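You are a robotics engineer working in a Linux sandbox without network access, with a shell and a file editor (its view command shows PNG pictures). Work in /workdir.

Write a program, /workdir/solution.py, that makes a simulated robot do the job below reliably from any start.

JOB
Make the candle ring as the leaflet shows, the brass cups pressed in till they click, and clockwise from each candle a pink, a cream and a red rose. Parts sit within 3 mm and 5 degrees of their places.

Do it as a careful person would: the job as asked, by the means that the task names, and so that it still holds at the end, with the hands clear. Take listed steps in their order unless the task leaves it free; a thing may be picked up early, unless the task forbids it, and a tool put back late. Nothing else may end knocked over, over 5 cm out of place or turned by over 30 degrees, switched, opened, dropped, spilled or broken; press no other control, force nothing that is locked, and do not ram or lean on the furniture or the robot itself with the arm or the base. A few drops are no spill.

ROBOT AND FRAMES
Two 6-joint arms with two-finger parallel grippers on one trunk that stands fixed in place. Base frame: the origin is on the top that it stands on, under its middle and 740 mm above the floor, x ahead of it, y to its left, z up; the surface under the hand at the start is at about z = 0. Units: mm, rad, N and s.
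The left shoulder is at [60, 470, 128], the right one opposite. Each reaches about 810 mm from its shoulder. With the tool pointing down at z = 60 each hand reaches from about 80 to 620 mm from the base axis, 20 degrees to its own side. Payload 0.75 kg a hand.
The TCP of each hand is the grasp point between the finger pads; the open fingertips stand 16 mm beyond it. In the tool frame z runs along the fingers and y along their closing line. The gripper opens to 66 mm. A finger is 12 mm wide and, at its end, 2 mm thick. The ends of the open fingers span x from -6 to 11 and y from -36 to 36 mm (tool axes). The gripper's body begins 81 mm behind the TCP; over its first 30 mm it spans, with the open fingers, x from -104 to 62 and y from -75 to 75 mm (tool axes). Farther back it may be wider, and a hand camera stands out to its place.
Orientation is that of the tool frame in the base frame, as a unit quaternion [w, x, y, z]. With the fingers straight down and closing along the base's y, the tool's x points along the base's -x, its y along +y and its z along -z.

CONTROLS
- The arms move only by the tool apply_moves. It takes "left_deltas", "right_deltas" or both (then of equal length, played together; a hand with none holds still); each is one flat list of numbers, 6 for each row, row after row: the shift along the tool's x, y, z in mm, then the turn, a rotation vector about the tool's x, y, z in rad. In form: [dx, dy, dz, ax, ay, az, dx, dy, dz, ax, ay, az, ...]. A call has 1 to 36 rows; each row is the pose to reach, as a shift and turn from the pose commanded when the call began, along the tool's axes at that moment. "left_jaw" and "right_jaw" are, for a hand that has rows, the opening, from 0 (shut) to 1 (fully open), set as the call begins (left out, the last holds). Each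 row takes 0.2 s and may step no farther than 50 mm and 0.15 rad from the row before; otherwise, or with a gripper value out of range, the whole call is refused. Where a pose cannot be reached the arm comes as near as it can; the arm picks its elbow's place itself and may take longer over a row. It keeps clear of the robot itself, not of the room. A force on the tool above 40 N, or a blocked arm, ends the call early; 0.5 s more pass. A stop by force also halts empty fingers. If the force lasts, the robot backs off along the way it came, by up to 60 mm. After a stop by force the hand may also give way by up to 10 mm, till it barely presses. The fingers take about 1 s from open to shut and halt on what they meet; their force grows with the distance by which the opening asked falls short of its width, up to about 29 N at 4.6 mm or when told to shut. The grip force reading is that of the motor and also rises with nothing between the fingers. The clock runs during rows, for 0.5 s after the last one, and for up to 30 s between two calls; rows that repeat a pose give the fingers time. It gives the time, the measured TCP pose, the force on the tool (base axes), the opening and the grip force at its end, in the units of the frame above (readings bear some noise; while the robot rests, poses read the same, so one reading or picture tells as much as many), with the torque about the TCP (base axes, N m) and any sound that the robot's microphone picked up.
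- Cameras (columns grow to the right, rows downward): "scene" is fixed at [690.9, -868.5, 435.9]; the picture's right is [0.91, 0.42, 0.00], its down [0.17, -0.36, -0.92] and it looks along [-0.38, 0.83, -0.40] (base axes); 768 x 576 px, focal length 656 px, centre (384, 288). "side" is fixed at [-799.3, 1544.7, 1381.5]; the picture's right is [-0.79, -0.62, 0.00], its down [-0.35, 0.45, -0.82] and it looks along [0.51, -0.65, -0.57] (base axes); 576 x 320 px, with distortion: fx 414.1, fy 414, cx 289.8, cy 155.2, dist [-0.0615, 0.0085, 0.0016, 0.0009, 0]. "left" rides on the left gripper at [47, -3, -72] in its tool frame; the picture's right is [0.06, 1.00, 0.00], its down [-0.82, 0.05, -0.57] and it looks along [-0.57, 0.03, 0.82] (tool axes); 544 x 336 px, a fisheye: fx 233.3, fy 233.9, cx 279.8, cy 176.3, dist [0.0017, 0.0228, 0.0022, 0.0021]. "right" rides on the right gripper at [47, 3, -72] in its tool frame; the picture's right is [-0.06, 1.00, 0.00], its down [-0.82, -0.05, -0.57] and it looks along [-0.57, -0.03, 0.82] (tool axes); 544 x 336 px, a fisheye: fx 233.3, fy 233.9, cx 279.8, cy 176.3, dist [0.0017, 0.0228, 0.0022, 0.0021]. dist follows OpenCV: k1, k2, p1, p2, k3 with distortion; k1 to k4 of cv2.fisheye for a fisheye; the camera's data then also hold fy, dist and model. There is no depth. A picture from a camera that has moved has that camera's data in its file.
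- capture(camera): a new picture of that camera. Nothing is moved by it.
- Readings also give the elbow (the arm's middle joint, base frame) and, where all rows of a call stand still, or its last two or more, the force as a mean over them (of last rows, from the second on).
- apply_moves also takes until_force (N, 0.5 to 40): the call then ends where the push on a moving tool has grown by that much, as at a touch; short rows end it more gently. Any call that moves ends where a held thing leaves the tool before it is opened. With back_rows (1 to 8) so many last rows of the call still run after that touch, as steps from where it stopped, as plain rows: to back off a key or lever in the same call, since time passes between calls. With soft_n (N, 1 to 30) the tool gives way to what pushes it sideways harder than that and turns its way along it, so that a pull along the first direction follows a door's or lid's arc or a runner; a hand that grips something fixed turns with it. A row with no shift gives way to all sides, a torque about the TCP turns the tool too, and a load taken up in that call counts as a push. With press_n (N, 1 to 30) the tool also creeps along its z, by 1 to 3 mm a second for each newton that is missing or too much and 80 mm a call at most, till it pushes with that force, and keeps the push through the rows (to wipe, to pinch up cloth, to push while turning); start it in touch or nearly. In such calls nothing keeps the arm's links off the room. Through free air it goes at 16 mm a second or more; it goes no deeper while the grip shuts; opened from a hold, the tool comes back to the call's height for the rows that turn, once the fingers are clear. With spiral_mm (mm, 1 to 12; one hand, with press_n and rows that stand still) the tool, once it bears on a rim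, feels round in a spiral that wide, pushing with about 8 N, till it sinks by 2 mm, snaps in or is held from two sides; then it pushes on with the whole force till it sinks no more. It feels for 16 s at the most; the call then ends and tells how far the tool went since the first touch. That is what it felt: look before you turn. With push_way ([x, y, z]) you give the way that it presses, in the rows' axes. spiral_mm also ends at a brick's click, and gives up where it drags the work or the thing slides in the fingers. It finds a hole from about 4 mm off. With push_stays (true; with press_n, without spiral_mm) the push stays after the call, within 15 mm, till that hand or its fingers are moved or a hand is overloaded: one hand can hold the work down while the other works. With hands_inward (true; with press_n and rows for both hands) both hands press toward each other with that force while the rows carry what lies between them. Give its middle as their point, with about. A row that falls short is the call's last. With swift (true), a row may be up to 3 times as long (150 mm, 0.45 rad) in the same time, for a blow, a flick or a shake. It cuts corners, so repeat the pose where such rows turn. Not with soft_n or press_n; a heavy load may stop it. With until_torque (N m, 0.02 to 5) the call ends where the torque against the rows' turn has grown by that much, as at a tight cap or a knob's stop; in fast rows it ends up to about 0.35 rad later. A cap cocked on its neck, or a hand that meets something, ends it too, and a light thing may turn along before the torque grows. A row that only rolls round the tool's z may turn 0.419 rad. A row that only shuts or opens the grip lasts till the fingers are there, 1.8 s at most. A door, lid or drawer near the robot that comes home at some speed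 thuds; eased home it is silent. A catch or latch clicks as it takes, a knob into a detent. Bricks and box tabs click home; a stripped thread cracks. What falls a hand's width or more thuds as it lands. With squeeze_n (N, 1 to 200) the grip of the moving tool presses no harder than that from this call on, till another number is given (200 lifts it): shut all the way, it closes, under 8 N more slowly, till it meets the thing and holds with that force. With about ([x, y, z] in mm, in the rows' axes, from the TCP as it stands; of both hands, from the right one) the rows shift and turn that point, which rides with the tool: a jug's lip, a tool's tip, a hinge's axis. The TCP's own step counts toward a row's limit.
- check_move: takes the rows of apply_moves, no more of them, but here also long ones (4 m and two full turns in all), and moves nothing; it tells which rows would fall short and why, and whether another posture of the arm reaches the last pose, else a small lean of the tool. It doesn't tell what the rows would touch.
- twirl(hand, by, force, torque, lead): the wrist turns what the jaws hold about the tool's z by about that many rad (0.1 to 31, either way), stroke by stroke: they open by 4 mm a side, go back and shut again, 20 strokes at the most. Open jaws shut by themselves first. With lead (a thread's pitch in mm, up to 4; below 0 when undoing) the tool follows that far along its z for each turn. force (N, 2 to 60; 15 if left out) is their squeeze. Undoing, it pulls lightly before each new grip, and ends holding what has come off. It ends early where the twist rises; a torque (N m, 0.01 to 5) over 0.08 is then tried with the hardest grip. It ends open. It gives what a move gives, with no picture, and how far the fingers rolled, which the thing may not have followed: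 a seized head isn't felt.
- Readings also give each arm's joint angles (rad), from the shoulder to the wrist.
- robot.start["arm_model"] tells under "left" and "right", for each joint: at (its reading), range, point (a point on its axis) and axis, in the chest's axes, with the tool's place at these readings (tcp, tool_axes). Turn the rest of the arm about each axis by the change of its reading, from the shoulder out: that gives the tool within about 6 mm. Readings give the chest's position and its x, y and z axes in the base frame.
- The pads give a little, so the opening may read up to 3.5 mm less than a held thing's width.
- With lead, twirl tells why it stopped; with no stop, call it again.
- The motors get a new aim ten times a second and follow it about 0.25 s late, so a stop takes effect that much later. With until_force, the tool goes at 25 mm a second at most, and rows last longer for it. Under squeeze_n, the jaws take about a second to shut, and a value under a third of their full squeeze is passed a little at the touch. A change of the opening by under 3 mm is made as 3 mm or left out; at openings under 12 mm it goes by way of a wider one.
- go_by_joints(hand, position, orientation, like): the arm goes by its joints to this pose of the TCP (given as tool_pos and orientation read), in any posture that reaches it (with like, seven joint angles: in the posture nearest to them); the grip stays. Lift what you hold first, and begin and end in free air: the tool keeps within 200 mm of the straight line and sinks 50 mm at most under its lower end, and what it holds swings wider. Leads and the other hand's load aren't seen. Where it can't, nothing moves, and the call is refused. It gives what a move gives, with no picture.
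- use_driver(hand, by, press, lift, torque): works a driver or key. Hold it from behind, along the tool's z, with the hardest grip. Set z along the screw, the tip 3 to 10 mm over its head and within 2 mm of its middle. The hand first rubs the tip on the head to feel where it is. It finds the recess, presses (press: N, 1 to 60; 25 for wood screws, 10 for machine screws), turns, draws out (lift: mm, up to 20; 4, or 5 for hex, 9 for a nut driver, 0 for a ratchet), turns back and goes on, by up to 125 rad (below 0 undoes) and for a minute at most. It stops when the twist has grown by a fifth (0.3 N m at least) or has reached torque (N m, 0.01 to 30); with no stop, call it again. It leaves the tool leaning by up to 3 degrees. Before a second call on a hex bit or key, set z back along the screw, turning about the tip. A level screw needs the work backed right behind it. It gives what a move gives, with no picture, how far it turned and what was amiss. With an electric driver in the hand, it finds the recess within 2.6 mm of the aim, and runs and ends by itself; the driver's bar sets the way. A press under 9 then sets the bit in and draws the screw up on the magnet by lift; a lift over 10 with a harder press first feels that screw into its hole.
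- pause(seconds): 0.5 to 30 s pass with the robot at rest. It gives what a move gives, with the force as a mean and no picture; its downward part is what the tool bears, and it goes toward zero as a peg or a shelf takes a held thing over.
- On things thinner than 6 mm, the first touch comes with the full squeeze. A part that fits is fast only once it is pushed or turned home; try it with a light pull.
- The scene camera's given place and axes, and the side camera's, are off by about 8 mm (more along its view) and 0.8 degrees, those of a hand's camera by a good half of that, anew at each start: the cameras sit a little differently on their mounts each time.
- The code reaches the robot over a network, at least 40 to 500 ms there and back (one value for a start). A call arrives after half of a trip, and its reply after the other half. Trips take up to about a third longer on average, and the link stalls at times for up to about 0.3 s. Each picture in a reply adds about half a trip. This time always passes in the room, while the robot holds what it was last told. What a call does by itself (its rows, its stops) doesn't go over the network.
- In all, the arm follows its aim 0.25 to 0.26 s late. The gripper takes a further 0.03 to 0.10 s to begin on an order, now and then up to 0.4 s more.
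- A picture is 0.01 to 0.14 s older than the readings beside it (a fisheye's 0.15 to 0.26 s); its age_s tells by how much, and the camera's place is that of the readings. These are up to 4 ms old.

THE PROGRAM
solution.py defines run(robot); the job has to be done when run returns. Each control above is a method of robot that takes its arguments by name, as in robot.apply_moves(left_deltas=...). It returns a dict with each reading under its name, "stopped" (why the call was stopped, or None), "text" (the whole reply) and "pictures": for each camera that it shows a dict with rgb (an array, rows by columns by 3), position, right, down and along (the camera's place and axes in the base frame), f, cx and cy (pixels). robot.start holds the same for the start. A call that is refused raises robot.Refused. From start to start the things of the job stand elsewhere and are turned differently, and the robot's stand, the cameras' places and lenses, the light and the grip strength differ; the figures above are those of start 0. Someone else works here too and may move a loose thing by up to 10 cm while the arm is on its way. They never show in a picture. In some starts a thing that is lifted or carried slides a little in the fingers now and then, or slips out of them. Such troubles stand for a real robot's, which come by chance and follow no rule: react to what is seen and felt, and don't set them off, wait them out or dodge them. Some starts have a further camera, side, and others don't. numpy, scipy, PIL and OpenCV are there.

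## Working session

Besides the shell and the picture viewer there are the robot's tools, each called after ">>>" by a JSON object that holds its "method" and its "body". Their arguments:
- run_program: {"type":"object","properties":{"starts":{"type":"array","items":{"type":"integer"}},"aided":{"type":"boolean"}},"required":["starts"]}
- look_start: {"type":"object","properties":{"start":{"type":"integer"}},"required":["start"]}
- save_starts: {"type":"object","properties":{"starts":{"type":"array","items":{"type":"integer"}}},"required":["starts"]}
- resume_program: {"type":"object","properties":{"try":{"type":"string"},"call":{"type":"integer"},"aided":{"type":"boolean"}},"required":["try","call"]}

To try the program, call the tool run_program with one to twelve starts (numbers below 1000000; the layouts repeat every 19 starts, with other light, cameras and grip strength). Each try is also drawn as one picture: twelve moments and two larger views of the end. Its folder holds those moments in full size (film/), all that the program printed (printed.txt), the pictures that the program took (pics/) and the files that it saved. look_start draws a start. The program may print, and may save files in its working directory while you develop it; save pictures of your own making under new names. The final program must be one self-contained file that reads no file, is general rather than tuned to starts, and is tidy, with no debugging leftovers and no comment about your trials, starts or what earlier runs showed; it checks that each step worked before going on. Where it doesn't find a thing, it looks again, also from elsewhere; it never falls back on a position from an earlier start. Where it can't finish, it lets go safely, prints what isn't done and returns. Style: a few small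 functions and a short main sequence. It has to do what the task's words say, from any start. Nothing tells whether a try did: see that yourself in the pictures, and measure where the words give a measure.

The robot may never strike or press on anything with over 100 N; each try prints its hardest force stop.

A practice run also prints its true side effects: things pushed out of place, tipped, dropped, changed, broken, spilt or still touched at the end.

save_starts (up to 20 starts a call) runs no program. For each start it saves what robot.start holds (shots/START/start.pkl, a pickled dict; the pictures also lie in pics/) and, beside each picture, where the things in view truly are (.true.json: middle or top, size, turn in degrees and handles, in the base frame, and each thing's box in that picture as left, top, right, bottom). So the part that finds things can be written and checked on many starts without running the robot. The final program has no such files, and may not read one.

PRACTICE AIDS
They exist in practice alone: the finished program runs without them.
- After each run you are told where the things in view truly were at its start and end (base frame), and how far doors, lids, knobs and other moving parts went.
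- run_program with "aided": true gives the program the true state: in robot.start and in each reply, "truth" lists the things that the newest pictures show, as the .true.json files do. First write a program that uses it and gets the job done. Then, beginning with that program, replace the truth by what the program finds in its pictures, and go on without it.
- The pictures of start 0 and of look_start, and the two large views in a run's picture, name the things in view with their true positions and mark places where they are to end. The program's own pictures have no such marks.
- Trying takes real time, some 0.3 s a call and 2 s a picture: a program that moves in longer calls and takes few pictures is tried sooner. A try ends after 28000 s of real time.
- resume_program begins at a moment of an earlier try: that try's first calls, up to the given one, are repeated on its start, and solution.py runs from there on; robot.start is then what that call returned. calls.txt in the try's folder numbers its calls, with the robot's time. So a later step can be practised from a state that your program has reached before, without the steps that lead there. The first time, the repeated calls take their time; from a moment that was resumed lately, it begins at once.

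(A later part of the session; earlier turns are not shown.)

```bash
cd /workdir/dev; wc -l m*.py; cat m0_head.py m1_arm.py
```

```text
  224 m0_head.py
  194 m1_arm.py
  111 m2_ring.py
   83 m3_fit.py
   43 m3z_kinds.py
   89 m4_room.py
  197 m5_see.py
  152 m6_bench.py
  324 m7_work.py
   61 m8_main.py
 1478 total
"""Make the candle ring: cups, leaf collars, roses and candles, in the leaflet's order.

Both hand cameras survey the table; the ring's holes tell each arm how far it truly is from its readings.
One hand then fetches each part and sets it in while the other hand's camera watches.
"""
from itertools import product

import cv2
import numpy as np
from scipy import ndimage
from scipy.optimize import least_squares
from scipy.signal import fftconvolve
from scipy.spatial.distance import cdist
from scipy.spatial.transform import Rotation

EX, EY, EZ = np.eye(3)
inv = np.linalg.inv
norm = np.linalg.norm


class Trouble(Exception):
    pass


class Record:
    def __init__(self, **fields):
        self.__dict__.update(fields)


# Geometry

def unit(v):
    return np.asarray(v, float) / norm(v)


def rot(v):
    return cv2.Rodrigues(np.asarray(v, float))[0]


def rotvec(R):
    return Rotation.from_matrix(R).as_rotvec()


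def pose(R, p):
    T = np.eye(4)
    T[:3, :3], T[:3, 3] = R, p
    return T


def motion(d):
    return pose(rot(d[3:]), d[:3])


def delta(A, B):
    D = inv(A) @ B
    return np.r_[D[:3, 3], rotvec(D[:3, :3])]


def shifted(T, v):
    return pose(T[:3, :3], T[:3, 3] + v)


def drawn_back(T, distance):
    return shifted(T, -distance * T[:3, 2])


def carry(T, points):
    return np.asarray(points, float) @ T[:3, :3].T + T[:3, 3]


def ramp(x, low, high):
    return np.clip((x - low) / (high - low), 0, 1)


def heading(angle):
    return np.stack([np.cos(angle), np.sin(angle), 0 * angle], -1)


def spot(x, y, turn=0.0):
    return pose(rot(EZ * turn), [x, y, 0])


def along(p, axis, up=EZ):
    """A frame at p with its z along the axis and its x as near to up as can be."""
    axis = unit(axis)
    x = unit(up - axis * (axis @ up) + np.cross(axis, EY) * 1e-6)
    return pose(np.c_[x, np.cross(axis, x), axis], p)


def tool(p, azimuth=0.0, tilt=0.0, roll=0.0):
    """Tool pose whose fingers lean by tilt toward azimuth, the camera under them."""
    return pose(rot(EZ * azimuth) @ rot(EY * (np.pi - tilt)) @ rot(EZ * roll), p)


SIDE = {"left": 1.0, "right": -1.0}
JOINT_LOW = np.array([-2.9, -1.7, 0.1, -2.9, 0.22, -2.9])
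JOINT_HIGH = np.array([2.9, 1.17, 3.0, 2.9, 2.14, 2.9])
UPPER_ARM, FOREARM, HAND = np.array([59.55, 0.0, 300.0]), 300.0, 199.7


def shoulder(side):
    return np.array([60.0, 470.0 * SIDE[side], 128.0])


def chain(side, q):
    """Tool pose, joint axes and the points shoulder, elbow and wrist."""
    s = -SIDE[side]
    R1 = rot(EZ * s * q[0])
    R2 = R1 @ rot(EY * q[1])
    R3 = R2 @ rot(EY * q[2])
    R4 = R3 @ rot(EZ * s * q[3])
    R5 = R4 @ rot(EY * q[4])
    R6 = R5 @ rot(EZ * s * q[5])
    elbow = shoulder(side) + R2 @ UPPER_ARM
    wrist = elbow + R3[:, 2] * FOREARM
    axes = np.array([s * EZ, R1[:, 1], R1[:, 1], s * R3[:, 2], R4[:, 1], s * R5[:, 2]])
    return pose(R6, wrist + R6[:, 2] * HAND), axes, np.array([shoulder(side), elbow, wrist])


def fk(side, q):
    return chain(side, q)[0]


def ik(side, T):
    s = -SIDE[side]
    w = T[:3, 3] - T[:3, 2] * HAND - shoulder(side)
    a, b, d = norm(UPPER_ARM), FOREARM, norm(w)
    yaw = np.arctan2(w[1], w[0])
    upper = np.arctan2(np.hypot(w[0], w[1]), w[2]) - np.arccos(np.clip((a * a + d * d - b * b) / (2 * a * d), -1, 1))
    fore = upper + np.pi - np.arccos(np.clip((a * a + b * b - d * d) / (2 * a * b), -1, 1))
    lean = upper - np.arctan2(UPPER_ARM[0], UPPER_ARM[2])
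    M = (rot(EZ * yaw) @ rot(EY * fore)).T @ T[:3, :3]
    return np.array([s * yaw, lean, fore - lean, s * np.arctan2(M[1, 2], M[0, 2]),
                     np.arccos(np.clip(M[2, 2], -1, 1)), s * np.arctan2(M[2, 1], -M[2, 0])])


def within_limits(*joints):
    """Whether the arm can take all these postures, and go straight from one to another without a flip of the wrist."""
    q = np.array(joints)
    return q[:, 2].min() > .45 and np.all(q > JOINT_LOW) and np.all(q < JOINT_HIGH) and np.ptp(q[:, 3]) < 1.2


# Pictures

# Hue, its leeway (both in degrees) and the least and greatest saturation, with the table as neutral.
COLOURS = {"rosy": (-27, 33, .17, 9), "cream": (76, 20, .06, .27), "brass": (76, 21, .19, 9), "green": (106, 12, .2, 9),
           "leaf": (137, 19, .14, 9), "wood": (52, 24, .07, .3)}
SIGHT = {"stem": "clear", "wax": "unhidden"}


class View:
    """A hand camera's picture, with the camera's true pose T."""

    def __init__(self, picture):
        self.rgb = picture["rgb"]
        self.f = np.array([picture["f"], picture["fy"]])
        self.centre = np.array([picture["cx"], picture["cy"]])
        self.k = picture["dist"]
        U, _, V = np.linalg.svd(np.array([picture["right"], picture["down"], picture["along"]]).T)
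        self.T = self.read = pose(U @ V, picture["position"])

    def bend(self, a):
        b = a * a
        return a * (1 + b * (self.k[0] + b * (self.k[1] + b * (self.k[2] + b * self.k[3]))))

    def pixels(self, points, T=None):
        T = self.T if T is None else T
        C = (points - T[:3, 3]) @ T[:3, :3]
        r = np.hypot(C[..., 0], C[..., 1]) + 1e-9
        return C[..., :2] * (self.bend(np.arctan2(r, C[..., 2])) / r)[..., None] * self.f + self.centre

    def rays(self, uv):
        m = (np.asarray(uv, float) - self.centre) / self.f
        r = np.hypot(m[..., 0], m[..., 1]) + 1e-9
        angles = np.linspace(0, 1.6, 800)
        a = np.interp(r, self.bend(angles), angles)
        return np.concatenate([m * (np.sin(a) / r)[..., None], np.cos(a)[..., None]], -1) @ self.T[:3, :3].T

    def sample(self, image, points):
        uv = self.pixels(points.reshape(-1, 3)).astype(np.float32)
        rows = np.pad(uv, [(0, -len(uv) % 256), (0, 0)]).reshape(-1, 256, 2)
        values = cv2.remap(image, rows, None, cv2.INTER_LINEAR).reshape(rows.size // 2, -1)
        return values[:len(uv)].reshape(points.shape[:-1] + image.shape[2:])

    def maps(self, *names):
        """How much each pixel shows each of the named things, from 0 to 1."""
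        tint, level = self.arm.tint, float(self.arm.level)
        r, g, b = cv2.split(np.minimum(self.rgb / tint, 255 / tint.max()).astype(np.float32) / level)
        strength, hue = cv2.cartToPolar((r - g) / (r + g + 1 / 16), (g - b) / (g + b + 1 / 16), angleInDegrees=True)
        return np.dstack([self.map(name, g, b, np.maximum(r, g), hue, strength) for name in names]).astype(np.float32)

    def map(self, name, *planes):
        g, b, light, hue, strength = planes
        if name == "light":
            return 2.5 * np.log(light + .2)
        if name == "wax":
            return 6 * np.log(g + b + .4)
        if name == "plain":
            return ramp(strength, .14, .08)
        if name == "ridge":
            bright = cv2.GaussianBlur(np.log(g + b + .4) + .3 * self.map("plain", *planes), (0, 0), 1)
            disc = cv2.getStructuringElement(cv2.MORPH_ELLIPSE, (27, 27))
            return ramp(cv2.morphologyEx(bright, cv2.MORPH_TOPHAT, disc), 0, .15) * self.map("plain", *planes)
        if name == "stem":
            return cv2.morphologyEx(self.map("green", *planes), cv2.MORPH_TOPHAT, np.ones((17, 17)))
        if name == "white":
            return np.clip(28 * (b - g) / (g + b + .005), -1, 1) * ramp(strength, .12, .08) * ramp(light, .35, .5)
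        if name == "scene":
            return np.maximum(ramp(light, .25, .33), ramp(strength, .12, .2)) * (1 - self.arm.fingers * (self.gap > 62))
        if name == "unhidden":
            return np.maximum(self.map("scene", *planes), self.gap < 30)
        if name == "clear":
            return self.map("scene", *planes) * (1 - cv2.dilate(self.map("green", *planes) - self.map("stem", *planes), np.ones((3, 3))))
        if name.startswith("not "):
            return 1 - self.map(name[4:], *planes)
        middle, leeway, low, high = COLOURS[name]
        return (ramp(abs((hue - middle + 180) % 360 - 180), leeway + 5, leeway - 5)
                * ramp(strength, low * .65, low * 1.35) * ramp(strength, high * 1.15, high * .85))


def grid(centre, half, step, z):
    a = np.arange(-half, half + step / 2, step)
    X, Y = np.meshgrid(centre[0] + a, centre[1] - a)
    return np.stack([X, Y, np.full_like(X, z)], -1)


# Arms

# An arm's errors: joint offsets, sag under load, the camera on its mount, the shoulder on its stand.
ERROR_SPREAD = np.r_[np.radians([.5, .5, .5, 3.5, 2, 3]), np.radians([.05, .08, .2, .15]),
                     4, 4, 7, np.radians([.4, .4, .4]), 5, 2, 1, np.radians([.25, .25, .25])]
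STIFFNESS = np.array([100, 250, 300, 125, 125, 100])
JOINT_SETS = np.array(list(np.ndindex(*[2] * 6)))


def gravity_load(side, q):
    """Torque of the arm's weight on the shoulder, elbow, forearm and wrist joints, in N m."""
    T, axes, (base, elbow, wrist) = chain(side, q)
    hand, fore = carry(T, [-12, 0, -110]), (elbow + wrist) / 2
    levers = [.8 * .7 * (elbow - base) + .75 * (fore - base) + .7 * (hand - base),
              .75 * (fore - elbow) + .7 * (hand - elbow), .7 * (hand - wrist), .7 * (hand - wrist)]
    return np.array([.00981 * (a[1] * d[0] - a[0] * d[1]) for a, d in zip(axes[1:5], levers)])


class Arm:
    """One arm, commanded in true poses."""

    def __init__(self, link, side):
        self.link, self.side = link, side
        self.error = np.zeros(len(ERROR_SPREAD))
        self.held = None
        self.aim = self.reading()
        self.mount = inv(self.aim) @ View(link.last["pictures"][side]).read

    def reading(self):
        w, x, y, z = self.link.last[self.side + "_orientation"]
        return pose(Rotation.from_quat([x, y, z, w]).as_matrix(), self.link.last[self.side + "_tool_pos"])

    def joints(self):
        """The joint angles, taken from the finer reading of the pose unless the wrist has tipped over."""
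        read = np.delete(self.link.last[self.side + "_joint angles"], 2)
        return ik(self.side, self.reading()) if read[4] > .08 else read

    def gap(self):
        return self.link.last[self.side + "_finger_gap"]

    def stand(self, error):
        centre = pose(np.eye(3), shoulder(self.side))
        return centre @ motion(error[16:22]) @ inv(centre)

    def bent(self, load, error):
        return error[:6] + np.r_[0, error[6:10] * load, 0]

    def true_pose(self, q):
        return self.stand(self.error) @ fk(self.side, q + self.bent(gravity_load(self.side, q), self.error))

    def joints_for(self, T):
        q = ik(self.side, inv(self.stand(self.error)) @ T)
        return q - self.bent(gravity_load(self.side, q), self.error)

    def here(self):
        return self.true_pose(self.joints())

    def jacobian(self, q, point):
        T, axes, (base, elbow, wrist) = chain(self.side, q)
        return np.c_[np.cross(axes, carry(T, point) - [base, base, elbow, wrist, wrist, wrist]), axes].T

    def poses(self, view, error):
        """Where the tool and the camera were when the picture was taken, given the arm's errors."""
        T = self.stand(error) @ fk(self.side, view.q + self.bent(view.load, error))
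        return T, T @ self.mount @ motion(error[10:16])

    def locate(self, view):
        view.tool, view.T = self.poses(view, self.error)

    def look(self):
        self.link.call("pause", seconds=.8)
        view = View(self.link.call("capture", camera=self.side)["pictures"][self.side])
        view.arm, view.gap = self, self.gap()
        view.q = ik(self.side, view.read @ inv(self.mount))
        view.load = gravity_load(self.side, view.q)
        self.locate(view)
        return view

    def sync(self):
        """Give the arm an absolute aim, so that the commanded pose is known exactly."""
        self.aim = self.reading()
        x, y, z, w = Rotation.from_matrix(self.aim[:3, :3]).as_quat()
        self.link.call("go_by_joints", hand=self.side, position=self.aim[:3, 3].tolist(), orientation=[w, x, y, z],
                       like=self.link.last[self.side + "_joint angles"])

    def send(self, aims, jaw=None, **options):
        """Play joint aims as rows, split where a step would be too long."""
        rows = []
        for q in aims:
            A, B = rows[-1] if rows else self.aim, fk(self.side, q)
            d = delta(A, B)
            n = int(max(norm(d[:3]) / 48, norm(d[3:]) / .145)) + 1
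            rows += [A @ motion(d * k / n) for k in range(1, n + 1)]
        if jaw is not None:
            options[self.side + "_jaw"] = float(np.clip(jaw / 66, 0, 1))
        for k in range(0, len(rows), 36):
            part = rows[k:k + 36]
            options[self.side + "_deltas"] = np.concatenate([delta(self.aim, T) for T in part]).tolist()
            reply = self.link.call("apply_moves", **options)
            self.aim = part[-1]
            if reply["stopped"] or "out of reach" in reply["text"]:
                self.sync()
            if reply["stopped"]:
                self.held = None if "left the tool" in reply["stopped"] else self.held
                raise Trouble(f"the {self.side} arm stopped: {reply['stopped']}")

    def aim_for(self, q, way):
        """The aim that holds the joints at q against sag and, moving the given way, friction."""
        load = gravity_load(self.side, q)
        sag = np.array([0, 4 + 3 * load[0], 5, 8 * load[2], 2 + 8 * load[3], 0]) / 1000
        band = np.array([2.5, 8.5 + 1.7 * abs(load[0]), 7.5, 3, 3.5, 3]) / 1000
        return q - sag + way * band

    def follow(self, path, extra=0, **options):
        """Run along a joint path and come to rest at its end."""
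        ways = np.clip(np.diff(path, axis=0, prepend=[self.joints()]) / 3e-4, -1, 1)
        aims = [self.aim_for(q, way) + extra for q, way in zip(path, ways)]
        self.send([*aims, aims[-1], self.aim_for(path[-1], np.zeros(6))], **options)

    def settle(self, T, point=(0, 0, 0), within=1.0, upright=.4, tries=6):
        """Correct till a point that rides with the tool is where the pose T would put it."""
        weights, trim = np.array([1, 1, upright, 35, 35, 35]), np.zeros((2, 6))
        for _ in range(tries):
            q, now = self.joints(), self.here()
            miss = np.r_[carry(T, point) - carry(now, point), now[:3, :3] @ delta(now, T)[3:]] * weights
            if _ > 4: note("   settle", miss / weights * [1, 1, 1, 57, 57, 57])
            if norm(miss) < within:
                break
            J = self.jacobian(q, point) * weights[:, None]
            steps = [np.linalg.solve((J * used).T @ (J * used) + 64 * np.eye(6), (J * used).T @ miss) for used in JOINT_SETS]
            step = min(steps, key=lambda s: norm(miss - J @ s) ** 2 + norm(J * (s != 0) * .0015) ** 2)
            if not step.any():
                break
            ways = np.array([step < 0, step > 0])
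            self.follow([q + step], extra=(trim * ways).sum(0))
            trim += .7 * ways * np.clip(q + step - self.joints(), -.004, .004)

    def push_down(self, T, point, force):
        """Aim at the pose T, and beyond it by as much as the soft joints yield under this force."""
        q = self.joints_for(T)
        torque = self.jacobian(q, point)[2] * -force / 1000
        aim, now = self.aim_for(q, np.clip(torque * 5, -1, 1)) + torque / STIFFNESS, ik(self.side, self.aim)
        self.send([now + (aim - now) * share for share in (.25, .5, .75, 1, 1, 1)])

    def swing(self, *stops, **options):
        """Go by the joints through the given joint positions."""
        path = [self.joints()]
        for a, b in zip([path[0], *stops], stops):
            n = int(max(np.abs(b - a).max() / .13, norm((fk(self.side, a) - fk(self.side, b))[:3, 3]) / 40)) + 2
            path += [a + (b - a) * (1 - np.cos(np.pi * k / n)) / 2 for k in range(1, n + 1)]
        self.follow(path[1:], **options)

    def grip(self, gap, **options):
        """Set the jaw and wait till the fingers have stopped."""
        for _ in range(4):
            before = self.gap()
            self.link.call("apply_moves", **{self.side + "_deltas": [0.0] * 6, self.side + "_jaw": gap / 66}, **options)
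            if abs(self.gap() - gap) < 1.5 or abs(self.gap() - before) < 1:
                break
        return self.gap()

    def line(self, *stops, step=25):
        """Go in straight lines through the given poses."""
        path = []
        for A, B in zip([self.here(), *stops], stops):
            d = delta(A, B)
            n = int(max(norm(d[:3]) / step, norm(d[3:]) / .1)) + 1
            path += [self.joints_for(A @ motion(d * k / n)) for k in range(1, n + 1)]
        self.follow(path)

    def back_off(self, distance):
        """Draw the hand back along its fingers, as far as the joints allow."""
        for far in range(distance, 0, -8):
            if within_limits(self.joints_for(T := drawn_back(self.here(), far))):
                return self.line(T, step=15)


class Link:
    """The robot, with its last readings kept."""

    def __init__(self, robot):
        self.robot, self.last, self.clicks = robot, robot.start, 0

    def call(self, name, **arguments):
        try:
            reply = getattr(self.robot, name)(**arguments)
        except self.robot.Refused as refusal:
            raise Trouble(f"refused: {refusal}")
        if "time" in reply:
            self.last = reply
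            self.clicks += any("snap" in line or "click" in line for line in reply["text"].splitlines() if "heard" in line)
        return reply
```

```bash
cd /workdir/dev; cat m2_ring.py m3_fit.py
```

```text
# The ring

HOLE_CIRCLE, RING_TOP = 95.0, 36.0


def hole_at(ring, k):
    """Hole k of a ring (x, y, turn), counted clockwise from a cup's hole."""
    a = ring[2] - np.asarray(k) * np.pi / 6
    return np.stack([ring[0] + HOLE_CIRCLE * np.cos(a), ring[1] + HOLE_CIRCLE * np.sin(a), RING_TOP + 0 * a], -1)


def mossness(rgb):
    r, g, b = np.moveaxis(rgb.astype(np.float32), -1, 0)
    return ramp((g - b) / (g + b + 12), .2, .4) * ramp((g - r) / (g + r + 12), 0, .05)


def annulus(inner, outer):
    n = int(outer) + 1
    d = np.hypot(*np.mgrid[-n:n + 1, -n:n + 1])
    kernel = ((d >= inner) & (d <= outer)).astype(np.float32)
    return kernel / kernel.sum()


def spots_in_moss(view, centre, half):
    points = grid(centre, half, 1.0, RING_TOP)
    moss = view.sample(mossness(view.rgb), points)
    score = cv2.filter2D(moss, -1, annulus(10, 14)) - cv2.filter2D(moss, -1, annulus(0, 7))
    return points[(score > .6) & (score == ndimage.maximum_filter(score, 15))]


def rim_centre(view, p):
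    """Middle of the hole's rim near p, or None."""
    green = view.rgb[..., 1].astype(np.float32) - view.rgb[..., 2]
    a = np.arange(40) * np.pi / 20
    spokes, radii = np.c_[np.cos(a), np.sin(a), 0 * a], np.arange(4.5, 11.3, .1)
    terms = np.c_[spokes[:, :2], np.ones(40), np.cos(2 * a), np.sin(2 * a)]
    for _ in range(3):
        S = view.sample(green, p + spokes[:, None] * radii[None, :, None])
        low, ends = np.median(S[:, :10]), S[:, -14:].mean(1)
        contrast = np.median(ends) - low
        seen = ends > low + .45 * contrast
        if contrast < 10 or seen.sum() < 20:
            return None
        edge = radii[0] + .1 * (1 - ramp(S, low + .25 * contrast, low + .75 * contrast)).sum(1)
        weight = seen * 1.0
        for _ in range(4):
            fit = np.linalg.lstsq(terms * weight[:, None], edge * weight, rcond=None)[0]
            miss = edge - terms @ fit
            weight = seen / np.sqrt(1 + (miss / .3) ** 2)
        p = p + [fit[0], fit[1], 0]
    return p if (seen & (abs(miss) < .6)).sum() >= 32 and 6.5 < fit[2] < 9.5 else None


def sight_empty_ring(view):
    """Rough ring pose and the hole middles that one picture shows."""
    holes = [rim_centre(view, p) for p in spots_in_moss(view, (350, 0), 300)]
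    holes = np.array([p for p in holes if p is not None])
    if len(holes) < 5:
        return None
    fit = least_squares(lambda c: norm(holes[:, :2] - c, axis=1) - HOLE_CIRCLE, holes[:, :2].mean(0), loss="cauchy", f_scale=3)
    holes = holes[abs(fit.fun) < 9]
    rim = holes[:, None] + np.array([[6, 0, 0], [0, 6, 0], [-6, 0, 0], [0, -6, 0]])
    dark = view.sample(view.rgb, rim)[..., 0].mean(1) < 1.1 * view.sample(view.rgb, 2 * rim - holes[:, None])[..., 0].mean(1)
    if len(holes) < 5 or not dark.any():
        return None
    angles = np.arctan2(*(holes[:, :2] - fit.x).T[::-1])
    return np.r_[fit.x, np.angle(np.exp(3j * angles[dark]).sum()) / 3], holes


def find_empty_ring(views):
    """The ring's rough pose and the marks (view, hole, where it shows) of its holes."""
    sights = [(view, *found) for view in views if (found := sight_empty_ring(view))]
    if min(sum(view.arm.side == side for view, _, _ in sights) for side in SIDE) < 4:
        raise Trouble("the ring is not to be seen")
    ring = np.median([rough for _, rough, _ in sights], axis=0)
    ring[2] = np.angle(sum(np.exp(3j * rough[2]) for _, rough, _ in sights)) / 3
    marks = []
    for view, rough, holes in sights:
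        rough[2] += np.round((ring[2] - rough[2]) * 1.5 / np.pi) * np.pi / 1.5
        marks += [(view, norm(p - hole_at(rough, np.arange(12)), axis=1).argmin(), p) for p in holes]
    return ring, marks


def adjust(arms, doubt, ring, marks):
    """Fit the ring's pose and both arms' errors, known with the covariance doubt, to the marks.

    Gives the new pose, errors and covariance, and by how many mm each mark is missed.
    """
    views = list(dict.fromkeys(view for view, _, _ in marks))
    holes = [np.array([hole for seen, hole, _ in marks if seen is view]) for view in views]
    pixels = np.array([view.pixels(p) for view, _, p in marks])
    scale = np.array([[norm(view.T[:3, 3] - p) / view.f[0]] for view, _, p in marks])
    noise = np.hypot(.3 * scale, [[.25 if hole % 4 else .5] for _, hole, _ in marks])
    known, leeway = np.array([arm.error for arm in arms]), np.linalg.cholesky(doubt)

    def unpack(x):
        return ring + x[:3] * [8, 8, .08], known + (leeway @ x[3:]).reshape(2, -1) * ERROR_SPREAD

    def misses(x):
        where, errors = unpack(x)
        cameras = [view.arm.poses(view, errors[arms.index(view.arm)])[1] for view in views]
        return (np.concatenate([view.pixels(hole_at(where, k), T) for view, k, T in zip(views, holes, cameras)]) - pixels) * scale

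    def costs(x):
        off = (misses(x) / noise).ravel()
        return np.r_[off / (1 + off ** 2 / 4) ** .25, x]

    fit = least_squares(costs, np.zeros(3 + known.size), method="lm")
    return *unpack(fit.x), leeway @ inv(fit.jac.T @ fit.jac)[3:, 3:] @ leeway.T, norm(misses(fit.x), axis=1)


# Fitting shapes to pictures

def turned(*profile):
    """Surface points of a body of revolution about z, from (z, radius) pairs."""
    return np.concatenate([heading(np.arange(32) * np.pi / 16) * r + EZ * z for z, r in profile])


def piece(colour, points, rough=0, span=(-np.inf, np.inf)):
    """Something that pictures show of a part: how rough its outline is, and between which z that counts."""
    return Record(colour=colour, points=points, rough=rough, span=span)


def outline(eye, points, spacing=1.5):
    """Points along the outline of a convex body seen from eye, and their outward normals."""
    d = points - eye
    w = unit(d.mean(0))
    u = unit(np.cross(w, [.3, .5, .1]))
    flat = d @ np.c_[u, np.cross(w, u)] * (norm(d.mean(0)) / (d @ w))[:, None]
    a = cv2.convexHull(flat.astype(np.float32), returnPoints=False)[:, 0]
    b = np.roll(a, -1)
    ends = np.r_[0, np.cumsum(norm(flat[b] - flat[a], axis=1))]
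    at = np.interp(np.arange(0, ends[-1], spacing), ends, np.arange(len(ends)))
    a, b = a[at.astype(int)], b[at.astype(int)]
    normals = np.cross(d[b], d[a])
    return points[a] + (points[b] - points[a]) * (at % 1)[:, None], normals / (norm(normals, axis=1)[:, None] + 1e-9)


def silhouette(eye, bodies):
    """The outline of one or more convex bodies, without the stretches that another of them covers."""
    outlines = [outline(eye, points) for points in bodies.reshape(-1, *bodies.shape[-2:])]
    X, N = map(np.concatenate, zip(*outlines))
    free = np.all([((X + N - eye) @ normals.T).max(1) > 0 for _, normals in outlines], axis=0)
    return X[free], N[free]


def find_edges(view, maps, points, normals, reach, wax):
    """Along each normal: where the first map falls, how clearly, and whether the second lets it be seen.

    Wax has no colour, and may be a little lighter or darker than what lies behind it, but its edges are sharp and straight.
    """
    step = max(.25, reach / 16)
    width = max(3, int(max(.75 if wax else 1.5, norm(points.mean(0) - view.T[:3, 3]) / 130) / step))
    s = np.arange(-int(reach / step) - 2 * width, int(reach / step) + 2 * width + 1) * step
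    values, seen, _ = np.moveaxis(view.sample(maps, points[:, None] + normals[:, None] * s[None, :, None]), -1, 0).copy()
    fall = cv2.filter2D(values, -1, np.r_[np.ones(width), 0, -np.ones(width)][None] / width)
    window = np.ones((1, 2 * width + 1))
    seen = cv2.erode(seen, window)
    if wax:
        fall = abs(ndimage.gaussian_filter1d(fall, 1.5, axis=0, mode="wrap"))
        fall = 3 * cv2.morphologyEx(fall, cv2.MORPH_TOPHAT, window) * view.sample(maps, points - 5 * normals)[:, 2:]
    fall, s = (seen * fall)[:, 2 * width:-2 * width], s[2 * width:-2 * width]
    best = (fall * np.exp(-(s / reach) ** 2)).argmax(1)
    near = (abs(s - s[best][:, None]) < width * step) * np.maximum(fall, 0) ** 2
    return (near * s).sum(1) / (near.sum(1) + 1e-9), ramp(fall.max(1), .2, .6), seen[:, seen.shape[1] // 2]


def fit_outline(views, pieces, T, spread, reaches=(8, 5, 3, 2, 1.5, 1.5)):
    """Move a body's pose T till its outlines lie on the pictures' edges; spread is how far it may be off.

    Also gives, for each picture and piece, the share of the outline that agrees and the share that is in sight.
    """
    start, count = T, len(views) * len(pieces)
    hold = np.diag(np.r_[spread, [.04] * count] ** -2.0)
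    maps = {(view, name): view.maps(name, SIGHT.get(name, "scene"), "plain") for view in views for name in {p.colour for p in pieces}}
    for reach in reaches:
        marks = []
        for swell, (view, p) in zip(np.eye(count), product(views, pieces)):
            X, N = silhouette(view.T[:3, 3], carry(T, p.points))
            edges = find_edges(view, maps[view, p.colour], X, N, reach + p.rough, p.colour == "wax")
            x, n = carry(inv(T), X), N @ T[:3, :3]
            marks.append(np.c_[n, np.cross(x, n), np.outer(((x - x.mean(0)) * n).sum(1), swell), np.transpose(edges),
                               np.hypot(p.rough, norm(X - view.T[:3, 3], axis=1) / 400)][np.digitize(x[:, 2], p.span) == 1])
        J, (shift, clear, seen, noise) = np.concatenate(marks)[:, :-4], np.concatenate(marks)[:, -4:].T
        step = np.zeros(6 + count)
        for _ in range(6):
            weight = clear / noise ** 2 / 8 / (1 + ((shift - J @ step) / (noise + reach / 6)) ** 2) ** 2
            step = np.linalg.solve((J.T * weight) @ J + hold, (J.T * weight) @ shift + hold[:, :6] @ delta(T, start))
        T = T @ motion(step[:6])
    agree = clear * (abs(shift - J @ step) < np.minimum(2.5 * noise, 3))
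    shares = [part.sum(0) / max(len(part), 1) for part in np.split(np.c_[agree, seen], np.cumsum([len(m) for m in marks])[:-1])]
    return T, *np.transpose(shares).reshape(2, len(views), -1)
```

```bash
cd /workdir/dev; cat m3z_kinds.py m4_room.py
```

```text
# The parts

# A part's frame has its origin in the middle of the body's base; its z points down when the part is in place.
# pieces: what the pictures show of it. bulk: cylinders (from, to, radius) round it.
# play: how far it may be from where it was seen lying, along and about its axes.
# hold: how far behind the base it is gripped. pads: where that point may lie in the fingers.
# stem: where, before the base, the other hand holds it while the grip is changed.
# skews: how far the closing line may be turned from square. rests: pitches at which it may be laid down.
# way_in: stations (height over the entry, ahead, shift, lean) that lead a close fit in edge first.
# entry, release, seat: the base's height over the ring where it starts to go in, is let go and comes to rest.
def rose(name, colour, step):
    head = turned((-40, 15), (-30, 18), (-16, 19), (-8, 16), (-3, 11), (0, 5))
    return Record(name=name + " rose", colour=colour, step=step, length=42, radius=20.5, spike=42,
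                  pieces=[piece(colour, head, 1.5), piece("stem", turned((8, 3), (41, 2.4), (42, 1.7)))],
                  bulk=[(-42, -9, 20.5), (-9, 0, 13), (0, 42, 3)], play=[6, 6, 6, .2, .2, .1],
                  skews=(0, .5, -.5, .9, -.9), rests=(1.85, 1.57, 2.3),
                  hold=22, pads=(4, 10), squeeze=6, stem=24, way_in=STRAIGHT, entry=42, release=25, seat=16)


STRAIGHT = [(3, 0, 0, 0), (-10, 0, 0, 0)]
OVER_CUP = [(9, 1.2, 4, .35), (2, 1.2, 4, .35), (1.5, 1.2, -1.5, .35), (-1, 1.2, -2, .3), (-3.5, 1.2, -1.5, .2), (-7, 1.2, -.7, .1), (-11, .6, 0, 0)]
INTO_CUP = [(6, .5, -2.2, .25), (0, .5, -2.2, .25), (-2.5, .5, 0, .25), (-4.5, .5, 1, .2), (-7.5, .5, .7, .1), (-11, 0, 0, 0)]
LEAF = [[34, -1, -4.8], [27.7, -4.2, -4.6], [21, -4.4, -4.3], [16, -2, -4], [16, 3, -3.7], [17.9, 9.8, -3.4], [25.9, 11.3, -3.7], [30.4, 6.4, -4.2]]
WALL = np.array([[r * np.cos(a), r * np.sin(a), z] for a, r, z in product((0, np.pi / 8), (14.2, 16.7), (0, -16))])
RED, CREAM, PINK = rose("red", "rosy", 3), rose("cream", "cream", 2), rose("pink", "rosy", 1)
CUP = Record(name="cup", colour="brass", step=0, length=28, radius=13, spike=22,
             pieces=[piece("brass", turned((-28, 13.5), (-26.5, 13.6), (0, 13))), piece("brass", turned((0, 3.5), (18, 3.5), (22, 2)))],
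             bulk=[(-28, 0, 13), (0, 22, 4)], play=[6, 6, 6, .2, .2, .1],
             skews=(0,), rests=(1.57, 1.87, 2.2),
             hold=17, pads=(7, 10, 12.5), squeeze=200, stem=14, way_in=STRAIGHT, entry=22, release=6, seat=0)
COLLAR = Record(name="collar", colour="leaf", step=0, length=16, radius=16.5, spike=0,
                pieces=[piece("leaf", np.array([body @ rot(EZ * k * np.pi / 4) for body in (LEAF, WALL, WALL @ rot(EZ * np.pi / 8)) for k in range(8)]), .4)],
                bulk=[(-16, 0, 16.5), (-6, -2, 34)], play=[6, 6, 3, .04, .04, .1],
                skews=(0,), rests=np.pi + np.array([0, .3, -.3, .6, -.6]),
                hold=13, pads=(11,), squeeze=16, stem=None, way_in=OVER_CUP, entry=28, release=4, seat=0)
CANDLE = Record(name="candle", colour="wax", step=0, length=110, radius=10, spike=0,
                pieces=[piece("wax", turned((-109, 3), (-100.5, 10), (0, 10)), span=z) for z in ((-110, 1), (-1, 1), (-110, -98))],
                bulk=[(-110, 25, 10)], play=[4, 4, .3, .01, .01, .01],
                skews=(0,), rests=(np.pi, 1.57),
                hold=75, pads=(4,), squeeze=12, stem=-15, way_in=INTO_CUP, entry=28, release=8, seat=5)
STEPS = [(kind, hole + kind.step) for kind in (CUP, COLLAR, RED, CREAM, PINK, CANDLE) for hole in (0, 4, 8)]


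# Keeping clear of things

def solid(T, low, high, radius=0, half=(0, 0), hollow=0):
    """A box, cylinder or ring that reaches from low to high along the z of T."""
    return inv(T @ motion([0, 0, (low + high) / 2, 0, 0, 0])), (*half, (high - low) / 2, hollow, radius)


def hand_balls(gap):
    """The gripper as balls (x, y, z, radius) in the tool frame."""
    balls = []
    for z, wide, thick in [(15, 4.5, 1), (11, 5, 2), (6, 5.5, 3.5), (0, 7, 5), (-10, 10, 7.5), (-22, 13, 10), (-40, 15, 14), (-58, 10, 15)]:
        balls += [(2.5 + x * wide, s * (gap / 2 + thick), z, thick) for x in (-1, 0, 1) for s in (-1, 1)]
    balls += [(2, y, -84, 22) for y in range(-60, 61, 20)]
    balls += [(x, y, z, 24) for x, z in [(-68, -122), (-98, -112), (-88, -140), (-30, -112)] for y in (-9, 9)]
    return np.array(balls + [(52, 0, -82, 16), (33, 0, -90, 16), (-8, 0, -120, 33), (0, 0, -160, 40), (0, 0, -200, 42)], float)


def arm_balls(arm, joints, gap, load=None):
    """Balls round the hand, its load and the arm's links, for each set of joint angles."""
    hand, t = hand_balls(gap), np.linspace(0, 1, 8)[1:-1, None]
    for low, high, radius in load.kind.bulk if load else ():
        hand = np.r_[hand, [(*carry(load.T, EZ * z), radius) for z in np.arange(low, high, 14) + min(7, (high - low) / 2)]]
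    balls = []
    for q in joints:
        _, _, (base, elbow, wrist) = chain(arm.side, q)
        links = np.r_[base + (elbow - base) * t[3:], [elbow], elbow + (wrist - elbow) * t]
        balls.append(np.r_[np.c_[carry(arm.true_pose(q), hand[:, :3]), hand[:, 3]], np.c_[links, np.full(len(links), 38)]])
    return np.array(balls)


class Room:
    """What an arm keeps clear of: solids, and with poses the other arm too, where it is and at those poses."""

    def __init__(self, solids, other=None, poses=None):
        self.frames, self.sizes = map(np.array, zip(*solids))
        self.balls = np.array([[0, 0, -999, 0]])
        if poses is not None:
            joints = [other.joints(), *map(other.joints_for, poses)]
            self.balls = np.concatenate(arm_balls(other, joints, other.gap(), other.held))

    def distance(self, points):
        flat = points.reshape(-1, 3)
        x, y, z = abs(self.frames[:, :3, :3] @ flat.T + self.frames[:, :3, 3:]).swapaxes(0, 1)
        hx, hy, hz, hollow, radius = self.sizes.T[..., None]
        across, up = abs(np.hypot(np.maximum(x - hx, 0), np.maximum(y - hy, 0)) - hollow) - radius, z - hz
        solids = np.where((across > 0) & (up > 0), np.hypot(across, up), np.maximum(across, up)).min(0)
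        return np.minimum(solids, (cdist(flat, self.balls[:, :3]) - self.balls[:, 3]).min(1)).reshape(points.shape[:-1])

    def clearance(self, arm, joints, gap, load=None):
        balls = arm_balls(arm, joints, gap, load)
        return self.distance(balls[..., :3]) - balls[..., 3]

    def choose(self, arm, options):
        """The best option (poses, gap, worth, enough) in reach; its clearance counts up to enough."""
        best = Record(merit=-np.inf, room=-np.inf, strain=0)
        for option in sorted(options, key=lambda option: -option.worth - option.enough):
            if option.worth + option.enough <= best.merit:
                break
            if within_limits(ik(arm.side, option.poses[0])) and within_limits(*(joints := [*map(arm.joints_for, option.poses)])):
                option.arm, option.room = arm, min(self.clearance(arm, joints, option.gap).min(), option.enough)
                option.strain = 15 * max(.75 - min(q[2] for q in joints), 0)
                option.merit = option.worth - option.strain + option.room + 2 * min(option.room - 2, 0)
                best = max(best, option, key=lambda option: option.merit)
        return best

    def travel(self, arm, T, jaw=None):
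        """Go to the pose T by a way that touches nothing."""
        start, end = arm.joints(), arm.joints_for(T)
        gap = max(arm.gap(), jaw or 0)
        ends = self.clearance(arm, [start, end], gap, arm.held)
        best, random = (-np.inf, None), np.random.default_rng(0)
        for k in range(300):
            lift = np.array([0, -1, .3, 0, 0, 0]) * (.1 + k % 80 * .008)
            vias = [start + (end - start) * s + lift + random.normal(size=6) * (k % 120) * .004 for s in [(), (.5,), (0, 1), (0,), (1,)][k % 5]]
            stops = [*(np.clip(via, JOINT_LOW, JOINT_HIGH) for via in vias), end]
            path = np.concatenate([np.linspace(a, b, int(abs(b - a).max() / .06) + 3) for a, b in zip([start, *stops], stops)])
            wanted = np.minimum(*(room + 20 * norm(path - q, axis=1)[:, None] for room, q in zip(ends, (start, end)))) - 2
            spare = (self.clearance(arm, path, gap, arm.held) - np.minimum(wanted, 18)).min()
            best = max(best, (spare, stops), key=lambda way: way[0])
            if best[0] >= -k / 30:
                break
        if k > 30: note("   travel", arm.side, ends.min(1), k, best[0])
        if best[0] < -15:
            raise Trouble(f"no free way for the {arm.side} arm")
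        arm.swing(*best[1], jaw=jaw)
        if norm(delta(T, arm.here())[:3]) > 30:
            raise Trouble(f"the {arm.side} arm fell short")
```

```bash
cd /workdir/dev; cat m5_see.py
```

```text
# Finding things on the table

def balance(arm, views):
    """Learn a camera's colour cast and exposure from the table, and where its open fingers stand."""
    pictures = np.array([view.rgb for view in views if view.arm is arm])
    table = pictures[:, :200:4, 60:480:4].reshape(-1, 3).astype(float)
    fair = table[(table.min(1) > 50) & (table.max(1) < 250)]
    arm.tint, arm.level = np.median(fair / fair[:, 1:2], axis=0), np.percentile(table[:, 1], 75)
    arm.trust = .25 if arm.level > 250 else 1.0
    dark = np.sort(pictures[..., 1], axis=0)[-2] < .7 * arm.level
    arm.fingers = cv2.dilate(dark.astype(np.float32), np.ones((5, 5)))


def vote(views, names, points, hidden_by=None):
    """For each name and point, the share of the views that show that thing there."""
    flat = points.reshape(-1, 3)
    sums = np.zeros((len(flat), len(names) + 1), np.float32)
    for view in views:
        distance = cdist(flat, view.T[None, :3, 3])
        seen = view.maps("scene") * (view.maps("not " + hidden_by) if hidden_by else 1) * view.arm.trust
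        image, near = np.dstack([view.maps(*names) * seen, seen]), np.flatnonzero(distance < 560)
        for first in range(0, len(near), 50000):
            some = near[first:first + 50000]
            sums[some] += view.sample(image, flat[some]) * ramp(distance[some], 620, 200) ** 2
    return (sums[:, :-1] / (sums[:, -1:] + .1)).T.reshape(len(names), *points.shape[:-1])


def lattice(low, high, step):
    return np.stack(np.meshgrid(*[np.arange(a, b + 1e-3, step, np.float32) for a, b in zip(low, high)], indexing="ij"), -1)


def ball_mean(volume, step, inner, outer):
    n = int(outer / step)
    d = norm(lattice([-n] * 3, [n] * 3, 1), axis=-1) * step
    kernel = ((d >= inner) & (d <= outer)).astype(np.float32)
    return fftconvolve(np.pad(volume, n, "edge"), kernel / kernel.sum(), "valid")


def peaks(score, least, apart):
    found = np.argwhere((score > least) & (score == ndimage.maximum_filter(score, apart)))
    return sorted(map(tuple, found), key=lambda at: -score[at])


def directions(count):
    """Unit vectors spread evenly, from straight down to straight up."""
    up = np.linspace(-1, 1, count)[:, None]
    return heading(np.arange(count) * 2.39996) * np.sqrt(1 - up ** 2) + EZ * up


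def best_views(views, p, count=6):
    """The nearest pictures that show the point."""
    def worth(view):
        return view.sample(view.maps("scene"), p + turned((0, 25))).mean() * view.arm.trust / norm(view.T[:3, 3] - p)

    near = sorted(views, key=lambda view: norm(view.T[:3, 3] - p))[:24]
    return sorted(near, key=worth, reverse=True)[:count]


def fit_part(views, kind, guesses, spread):
    """The best of the guessed poses, fitted to the pictures, with how well it agrees."""
    parts = []
    for guess in guesses:
        T, agree, seen = fit_outline(views, kind.pieces, guess, spread)
        sunk = -min(carry(T, p.points)[..., 2].min() for p in kind.pieces)
        score = (agree.sum(0) / (seen.sum(0) + .3)).mean() - .05 * max(sunk - 3, 0)
        parts.append(Record(kind=kind, T=T, score=score - .15 * (T[2, 2] > .8) - .02 * len(parts),
                            agree=agree.sum(1) / (seen.sum(1) + .1), shown=agree[:, 0] / (seen[:, 0] + .1)))
        if parts[-1].score > .7 and kind is not CANDLE:
            break
    return max(parts, key=lambda part: part.score)


def spike_directions(views, kind, centre):
    """The likeliest ways in which the stem or spike stands out from a part's body."""
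    colour = "brass" if kind is CUP else "green"
    thin = vote(views, [colour], lattice(centre - 66, centre + 66, 3), kind.colour if kind.colour != colour else None)[0] ** 2
    thin = ndimage.gaussian_filter(thin, .7) - ndimage.gaussian_filter(thin, 2.5)
    up = (ways := directions(1500))[:, 2]
    line = ways[:, None] * (kind.length / 2 + np.linspace(.15, .9, 10) * kind.spike)[:, None]
    score = ndimage.map_coordinates(thin, (line.T + 66) / 3, order=1).mean(0) * (1 - .6 * np.maximum(up, 0)) + .03 * (up < -.99)
    score[line[:, -1, 2] + centre[2] < -2] = -1
    for _ in range(3):
        way = ways[score.argmax()]
        score[ways @ way > .85] = -1
        yield way


def kind_by_colour(views, centre):
    r, g, b = sum(view.sample(view.rgb, centre + turned((-5, 8), (5, 8))).mean(0) / view.arm.tint for view in views)
    return RED if r > 3 * g else PINK if b > g else CUP if b < .6 * g else CREAM


def find_spiked(views, kinds, points, volume):
    """Roses or cups: round blobs of their colour, each with its stem or spike."""
    size, z = max(kinds[0].radius, 15), points[..., 2]
    blob = (ball_mean(volume, 5, 0, size - 3) - ball_mean(volume, 5, size + 3, size + 10)) * (z > kinds[0].radius - 4) * (z < 80)
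    for at in peaks(blob, .25, 7)[:12]:
        centre = points[at]
        near = best_views(views, centre)
        if (kind := kind_by_colour(near, centre)) in kinds:
            guesses = (along(centre + way * kind.length / 2, way) for way in spike_directions(near, kind, centre))
            part = fit_part(near, kind, guesses, [8, 8, 8, .3, .3, .01])
            part.score += blob[at]
            yield part


def find_collars(views, points, volume):
    kernel = np.pad(annulus(3.4, 5.4), 3) - np.pad(annulus(0, 2), 6) / 2 - annulus(7.4, 8.5) / 2
    score = ndimage.convolve(volume, kernel[..., None], mode="nearest") * (points[..., 2] >= 0) * (points[..., 2] < 75)
    for at in peaks(score, .3, 11)[:6]:
        near, a = best_views(views, points[at]), np.arange(96) * np.pi / 48
        tips = vote(near, ["leaf"], points[at] + np.array([[[27]], [[29]], [[31]]]) * heading(a))[0]
        turn = np.angle((tips * np.exp(8j * a)).sum()) / 8
        guesses = [along(points[at] + up * EZ * -4, -up * EZ, heading(turn + up * .07)) for up in (1, -1)]
        part = fit_part(near, COLLAR, guesses, [6, 6, 6, .1, .1, .1])
        part.score += score[at]
        yield part


def find_candles(views, block, known):
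    """Candles that stand in the block, or where they were left."""
    points = carry(block, lattice((-BLOCK[0], -BLOCK[1], BLOCK[2]), BLOCK, 1.0)[:, :, 0])
    wood = vote(views, ["wood"], points)[0]
    score = cv2.filter2D(wood, -1, np.pad(annulus(0, 9), 7) * -1 + annulus(12, 16))
    for at in peaks(score, .25, 41)[:3]:
        foot = points[at] * [1, 1, 0] + EZ * 6
        part = fit_part(best_views(views, points[at], 8), CANDLE, [along(foot, -EZ)], CANDLE.play)
        part.score += score[at]
        yield part
    for part in known:
        if part.kind is CANDLE:
            yield fit_part(best_views(views, middle(part), 8), CANDLE, [part.T], CANDLE.play)


def candle_poses(part):
    """The candle's pose and the same shifted along it; unless it stands, also with its ends swapped."""
    poses = [part.T @ motion([0, 0, far, 0, 0, 0]) for far in (0, 11, -11)]
    return [P for T in poses for P in [T, T @ motion([0, 0, -CANDLE.length, 0, np.pi, 0])][:2 if T[2, 2] > -.9 else 1]]


def find_fallen_candles(views, room):
    """Candles anywhere: straight bright ridges that have one end on the table or on something low."""
    points, ways = lattice((0, -560, -10), (640, 560, 150), 5), directions(500)[:250]
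    ridge = vote(views, ["ridge"], points)[0]
    tube = ball_mean(ridge, 5, 0, 9) - ball_mean(ridge, 5, 14, 22)
    cells = np.argwhere((tube > .12) & (abs(points[..., 2] - 55) < 50))
    cells = cells[room.distance(points[tuple(cells.T)]) > 8].T
    lines = np.array([np.sort(ndimage.map_coordinates(tube, cells[:, None] + np.outer(way, np.arange(-8, 9, 2))[..., None], order=1),
                              axis=0)[:6].mean(0) * (abs(5 * cells[2] + 50 * way[2] - 35) < 28) for way in ways])
    score, best = np.zeros(tube.shape), np.zeros(tube.shape, int)
    score[tuple(cells)], best[tuple(cells)] = lines.max(0), lines.argmax(0)
    for at in peaks(score, .1, 7)[:24]:
        near, way = best_views(views, points[at], 8), ways[best[at]]
        part = fit_part(near, CANDLE, [along(points[at] + 55 * way, way)], [6, 6, 3, .2, .2, .01])
        note(" cand", points[at], np.median(part.shown))
        if np.median(part.shown) > .55:
            part = fit_part(near, CANDLE, candle_poses(part), [3, 3, 8, .06, .06, .01])
            yield part


def middle(part):
    return carry(part.T, [0, 0, -part.kind.length / 2])


def find_parts(views, low, high, block, known=()):
    """All parts between two corners of the table, the surest first."""
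    points = lattice((*low, -10), (*high, 100), 5)
    *spiked, leaf = vote(views, ["brass", "rosy", "cream", "leaf"], points)
    found = [part for kinds, volume in zip(([CUP], [RED, PINK], [CREAM]), spiked) for part in find_spiked(views, kinds, points, volume)]
    found += [*find_collars(views, points, leaf), *find_candles(views, block, known)]
    parts = []
    for part in sorted(found, key=lambda part: -part.score):
        if all(norm(middle(part) - middle(other)) > .8 * (part.kind.radius + other.kind.radius) for other in parts):
            parts.append(part)
    return parts


TABLE = np.array([(-70, -640), (700, 620)])
RACK, BLOCK, LEAFLET = (100, 100, 25), (57, 97, 28), (20, 215, 4)


def find_plate(views, colour, size, leeway, beside=None):
    """Where a rectangle of this colour, half length, half width and height lies, turned by up to leeway degrees."""
    points = lattice((*TABLE[0], size[2]), (*TABLE[1], size[2]), 3)[:, :, 0]
    image = vote(views, [colour], points)[0] * (beside.distance(points) > 10 if beside else 1)
    n = int(np.hypot(*size[:2]) / 3) + 6
    offsets, best = lattice((-n, -n), (n, n), 1) * 3, (-1, None)
    for turn in np.radians(np.arange(-leeway, leeway, 1.5)):
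        beyond = (abs(offsets @ rot(EZ * turn)[:2, :2]) - size[:2]).max(-1)
        inside, border = ramp(beyond, 1.5, -1.5), ramp(abs(beyond - 7), 8.5, 5.5)
        score = cv2.filter2D(image, -1, inside / inside.sum() - border / border.sum(), borderType=cv2.BORDER_REPLICATE)
        if score.max() > best[0]:
            best = score.max(), spot(*points.reshape(-1, 3)[score.argmax(), :2], turn)
    note("plate", colour, best[0])
    return best[1]
```

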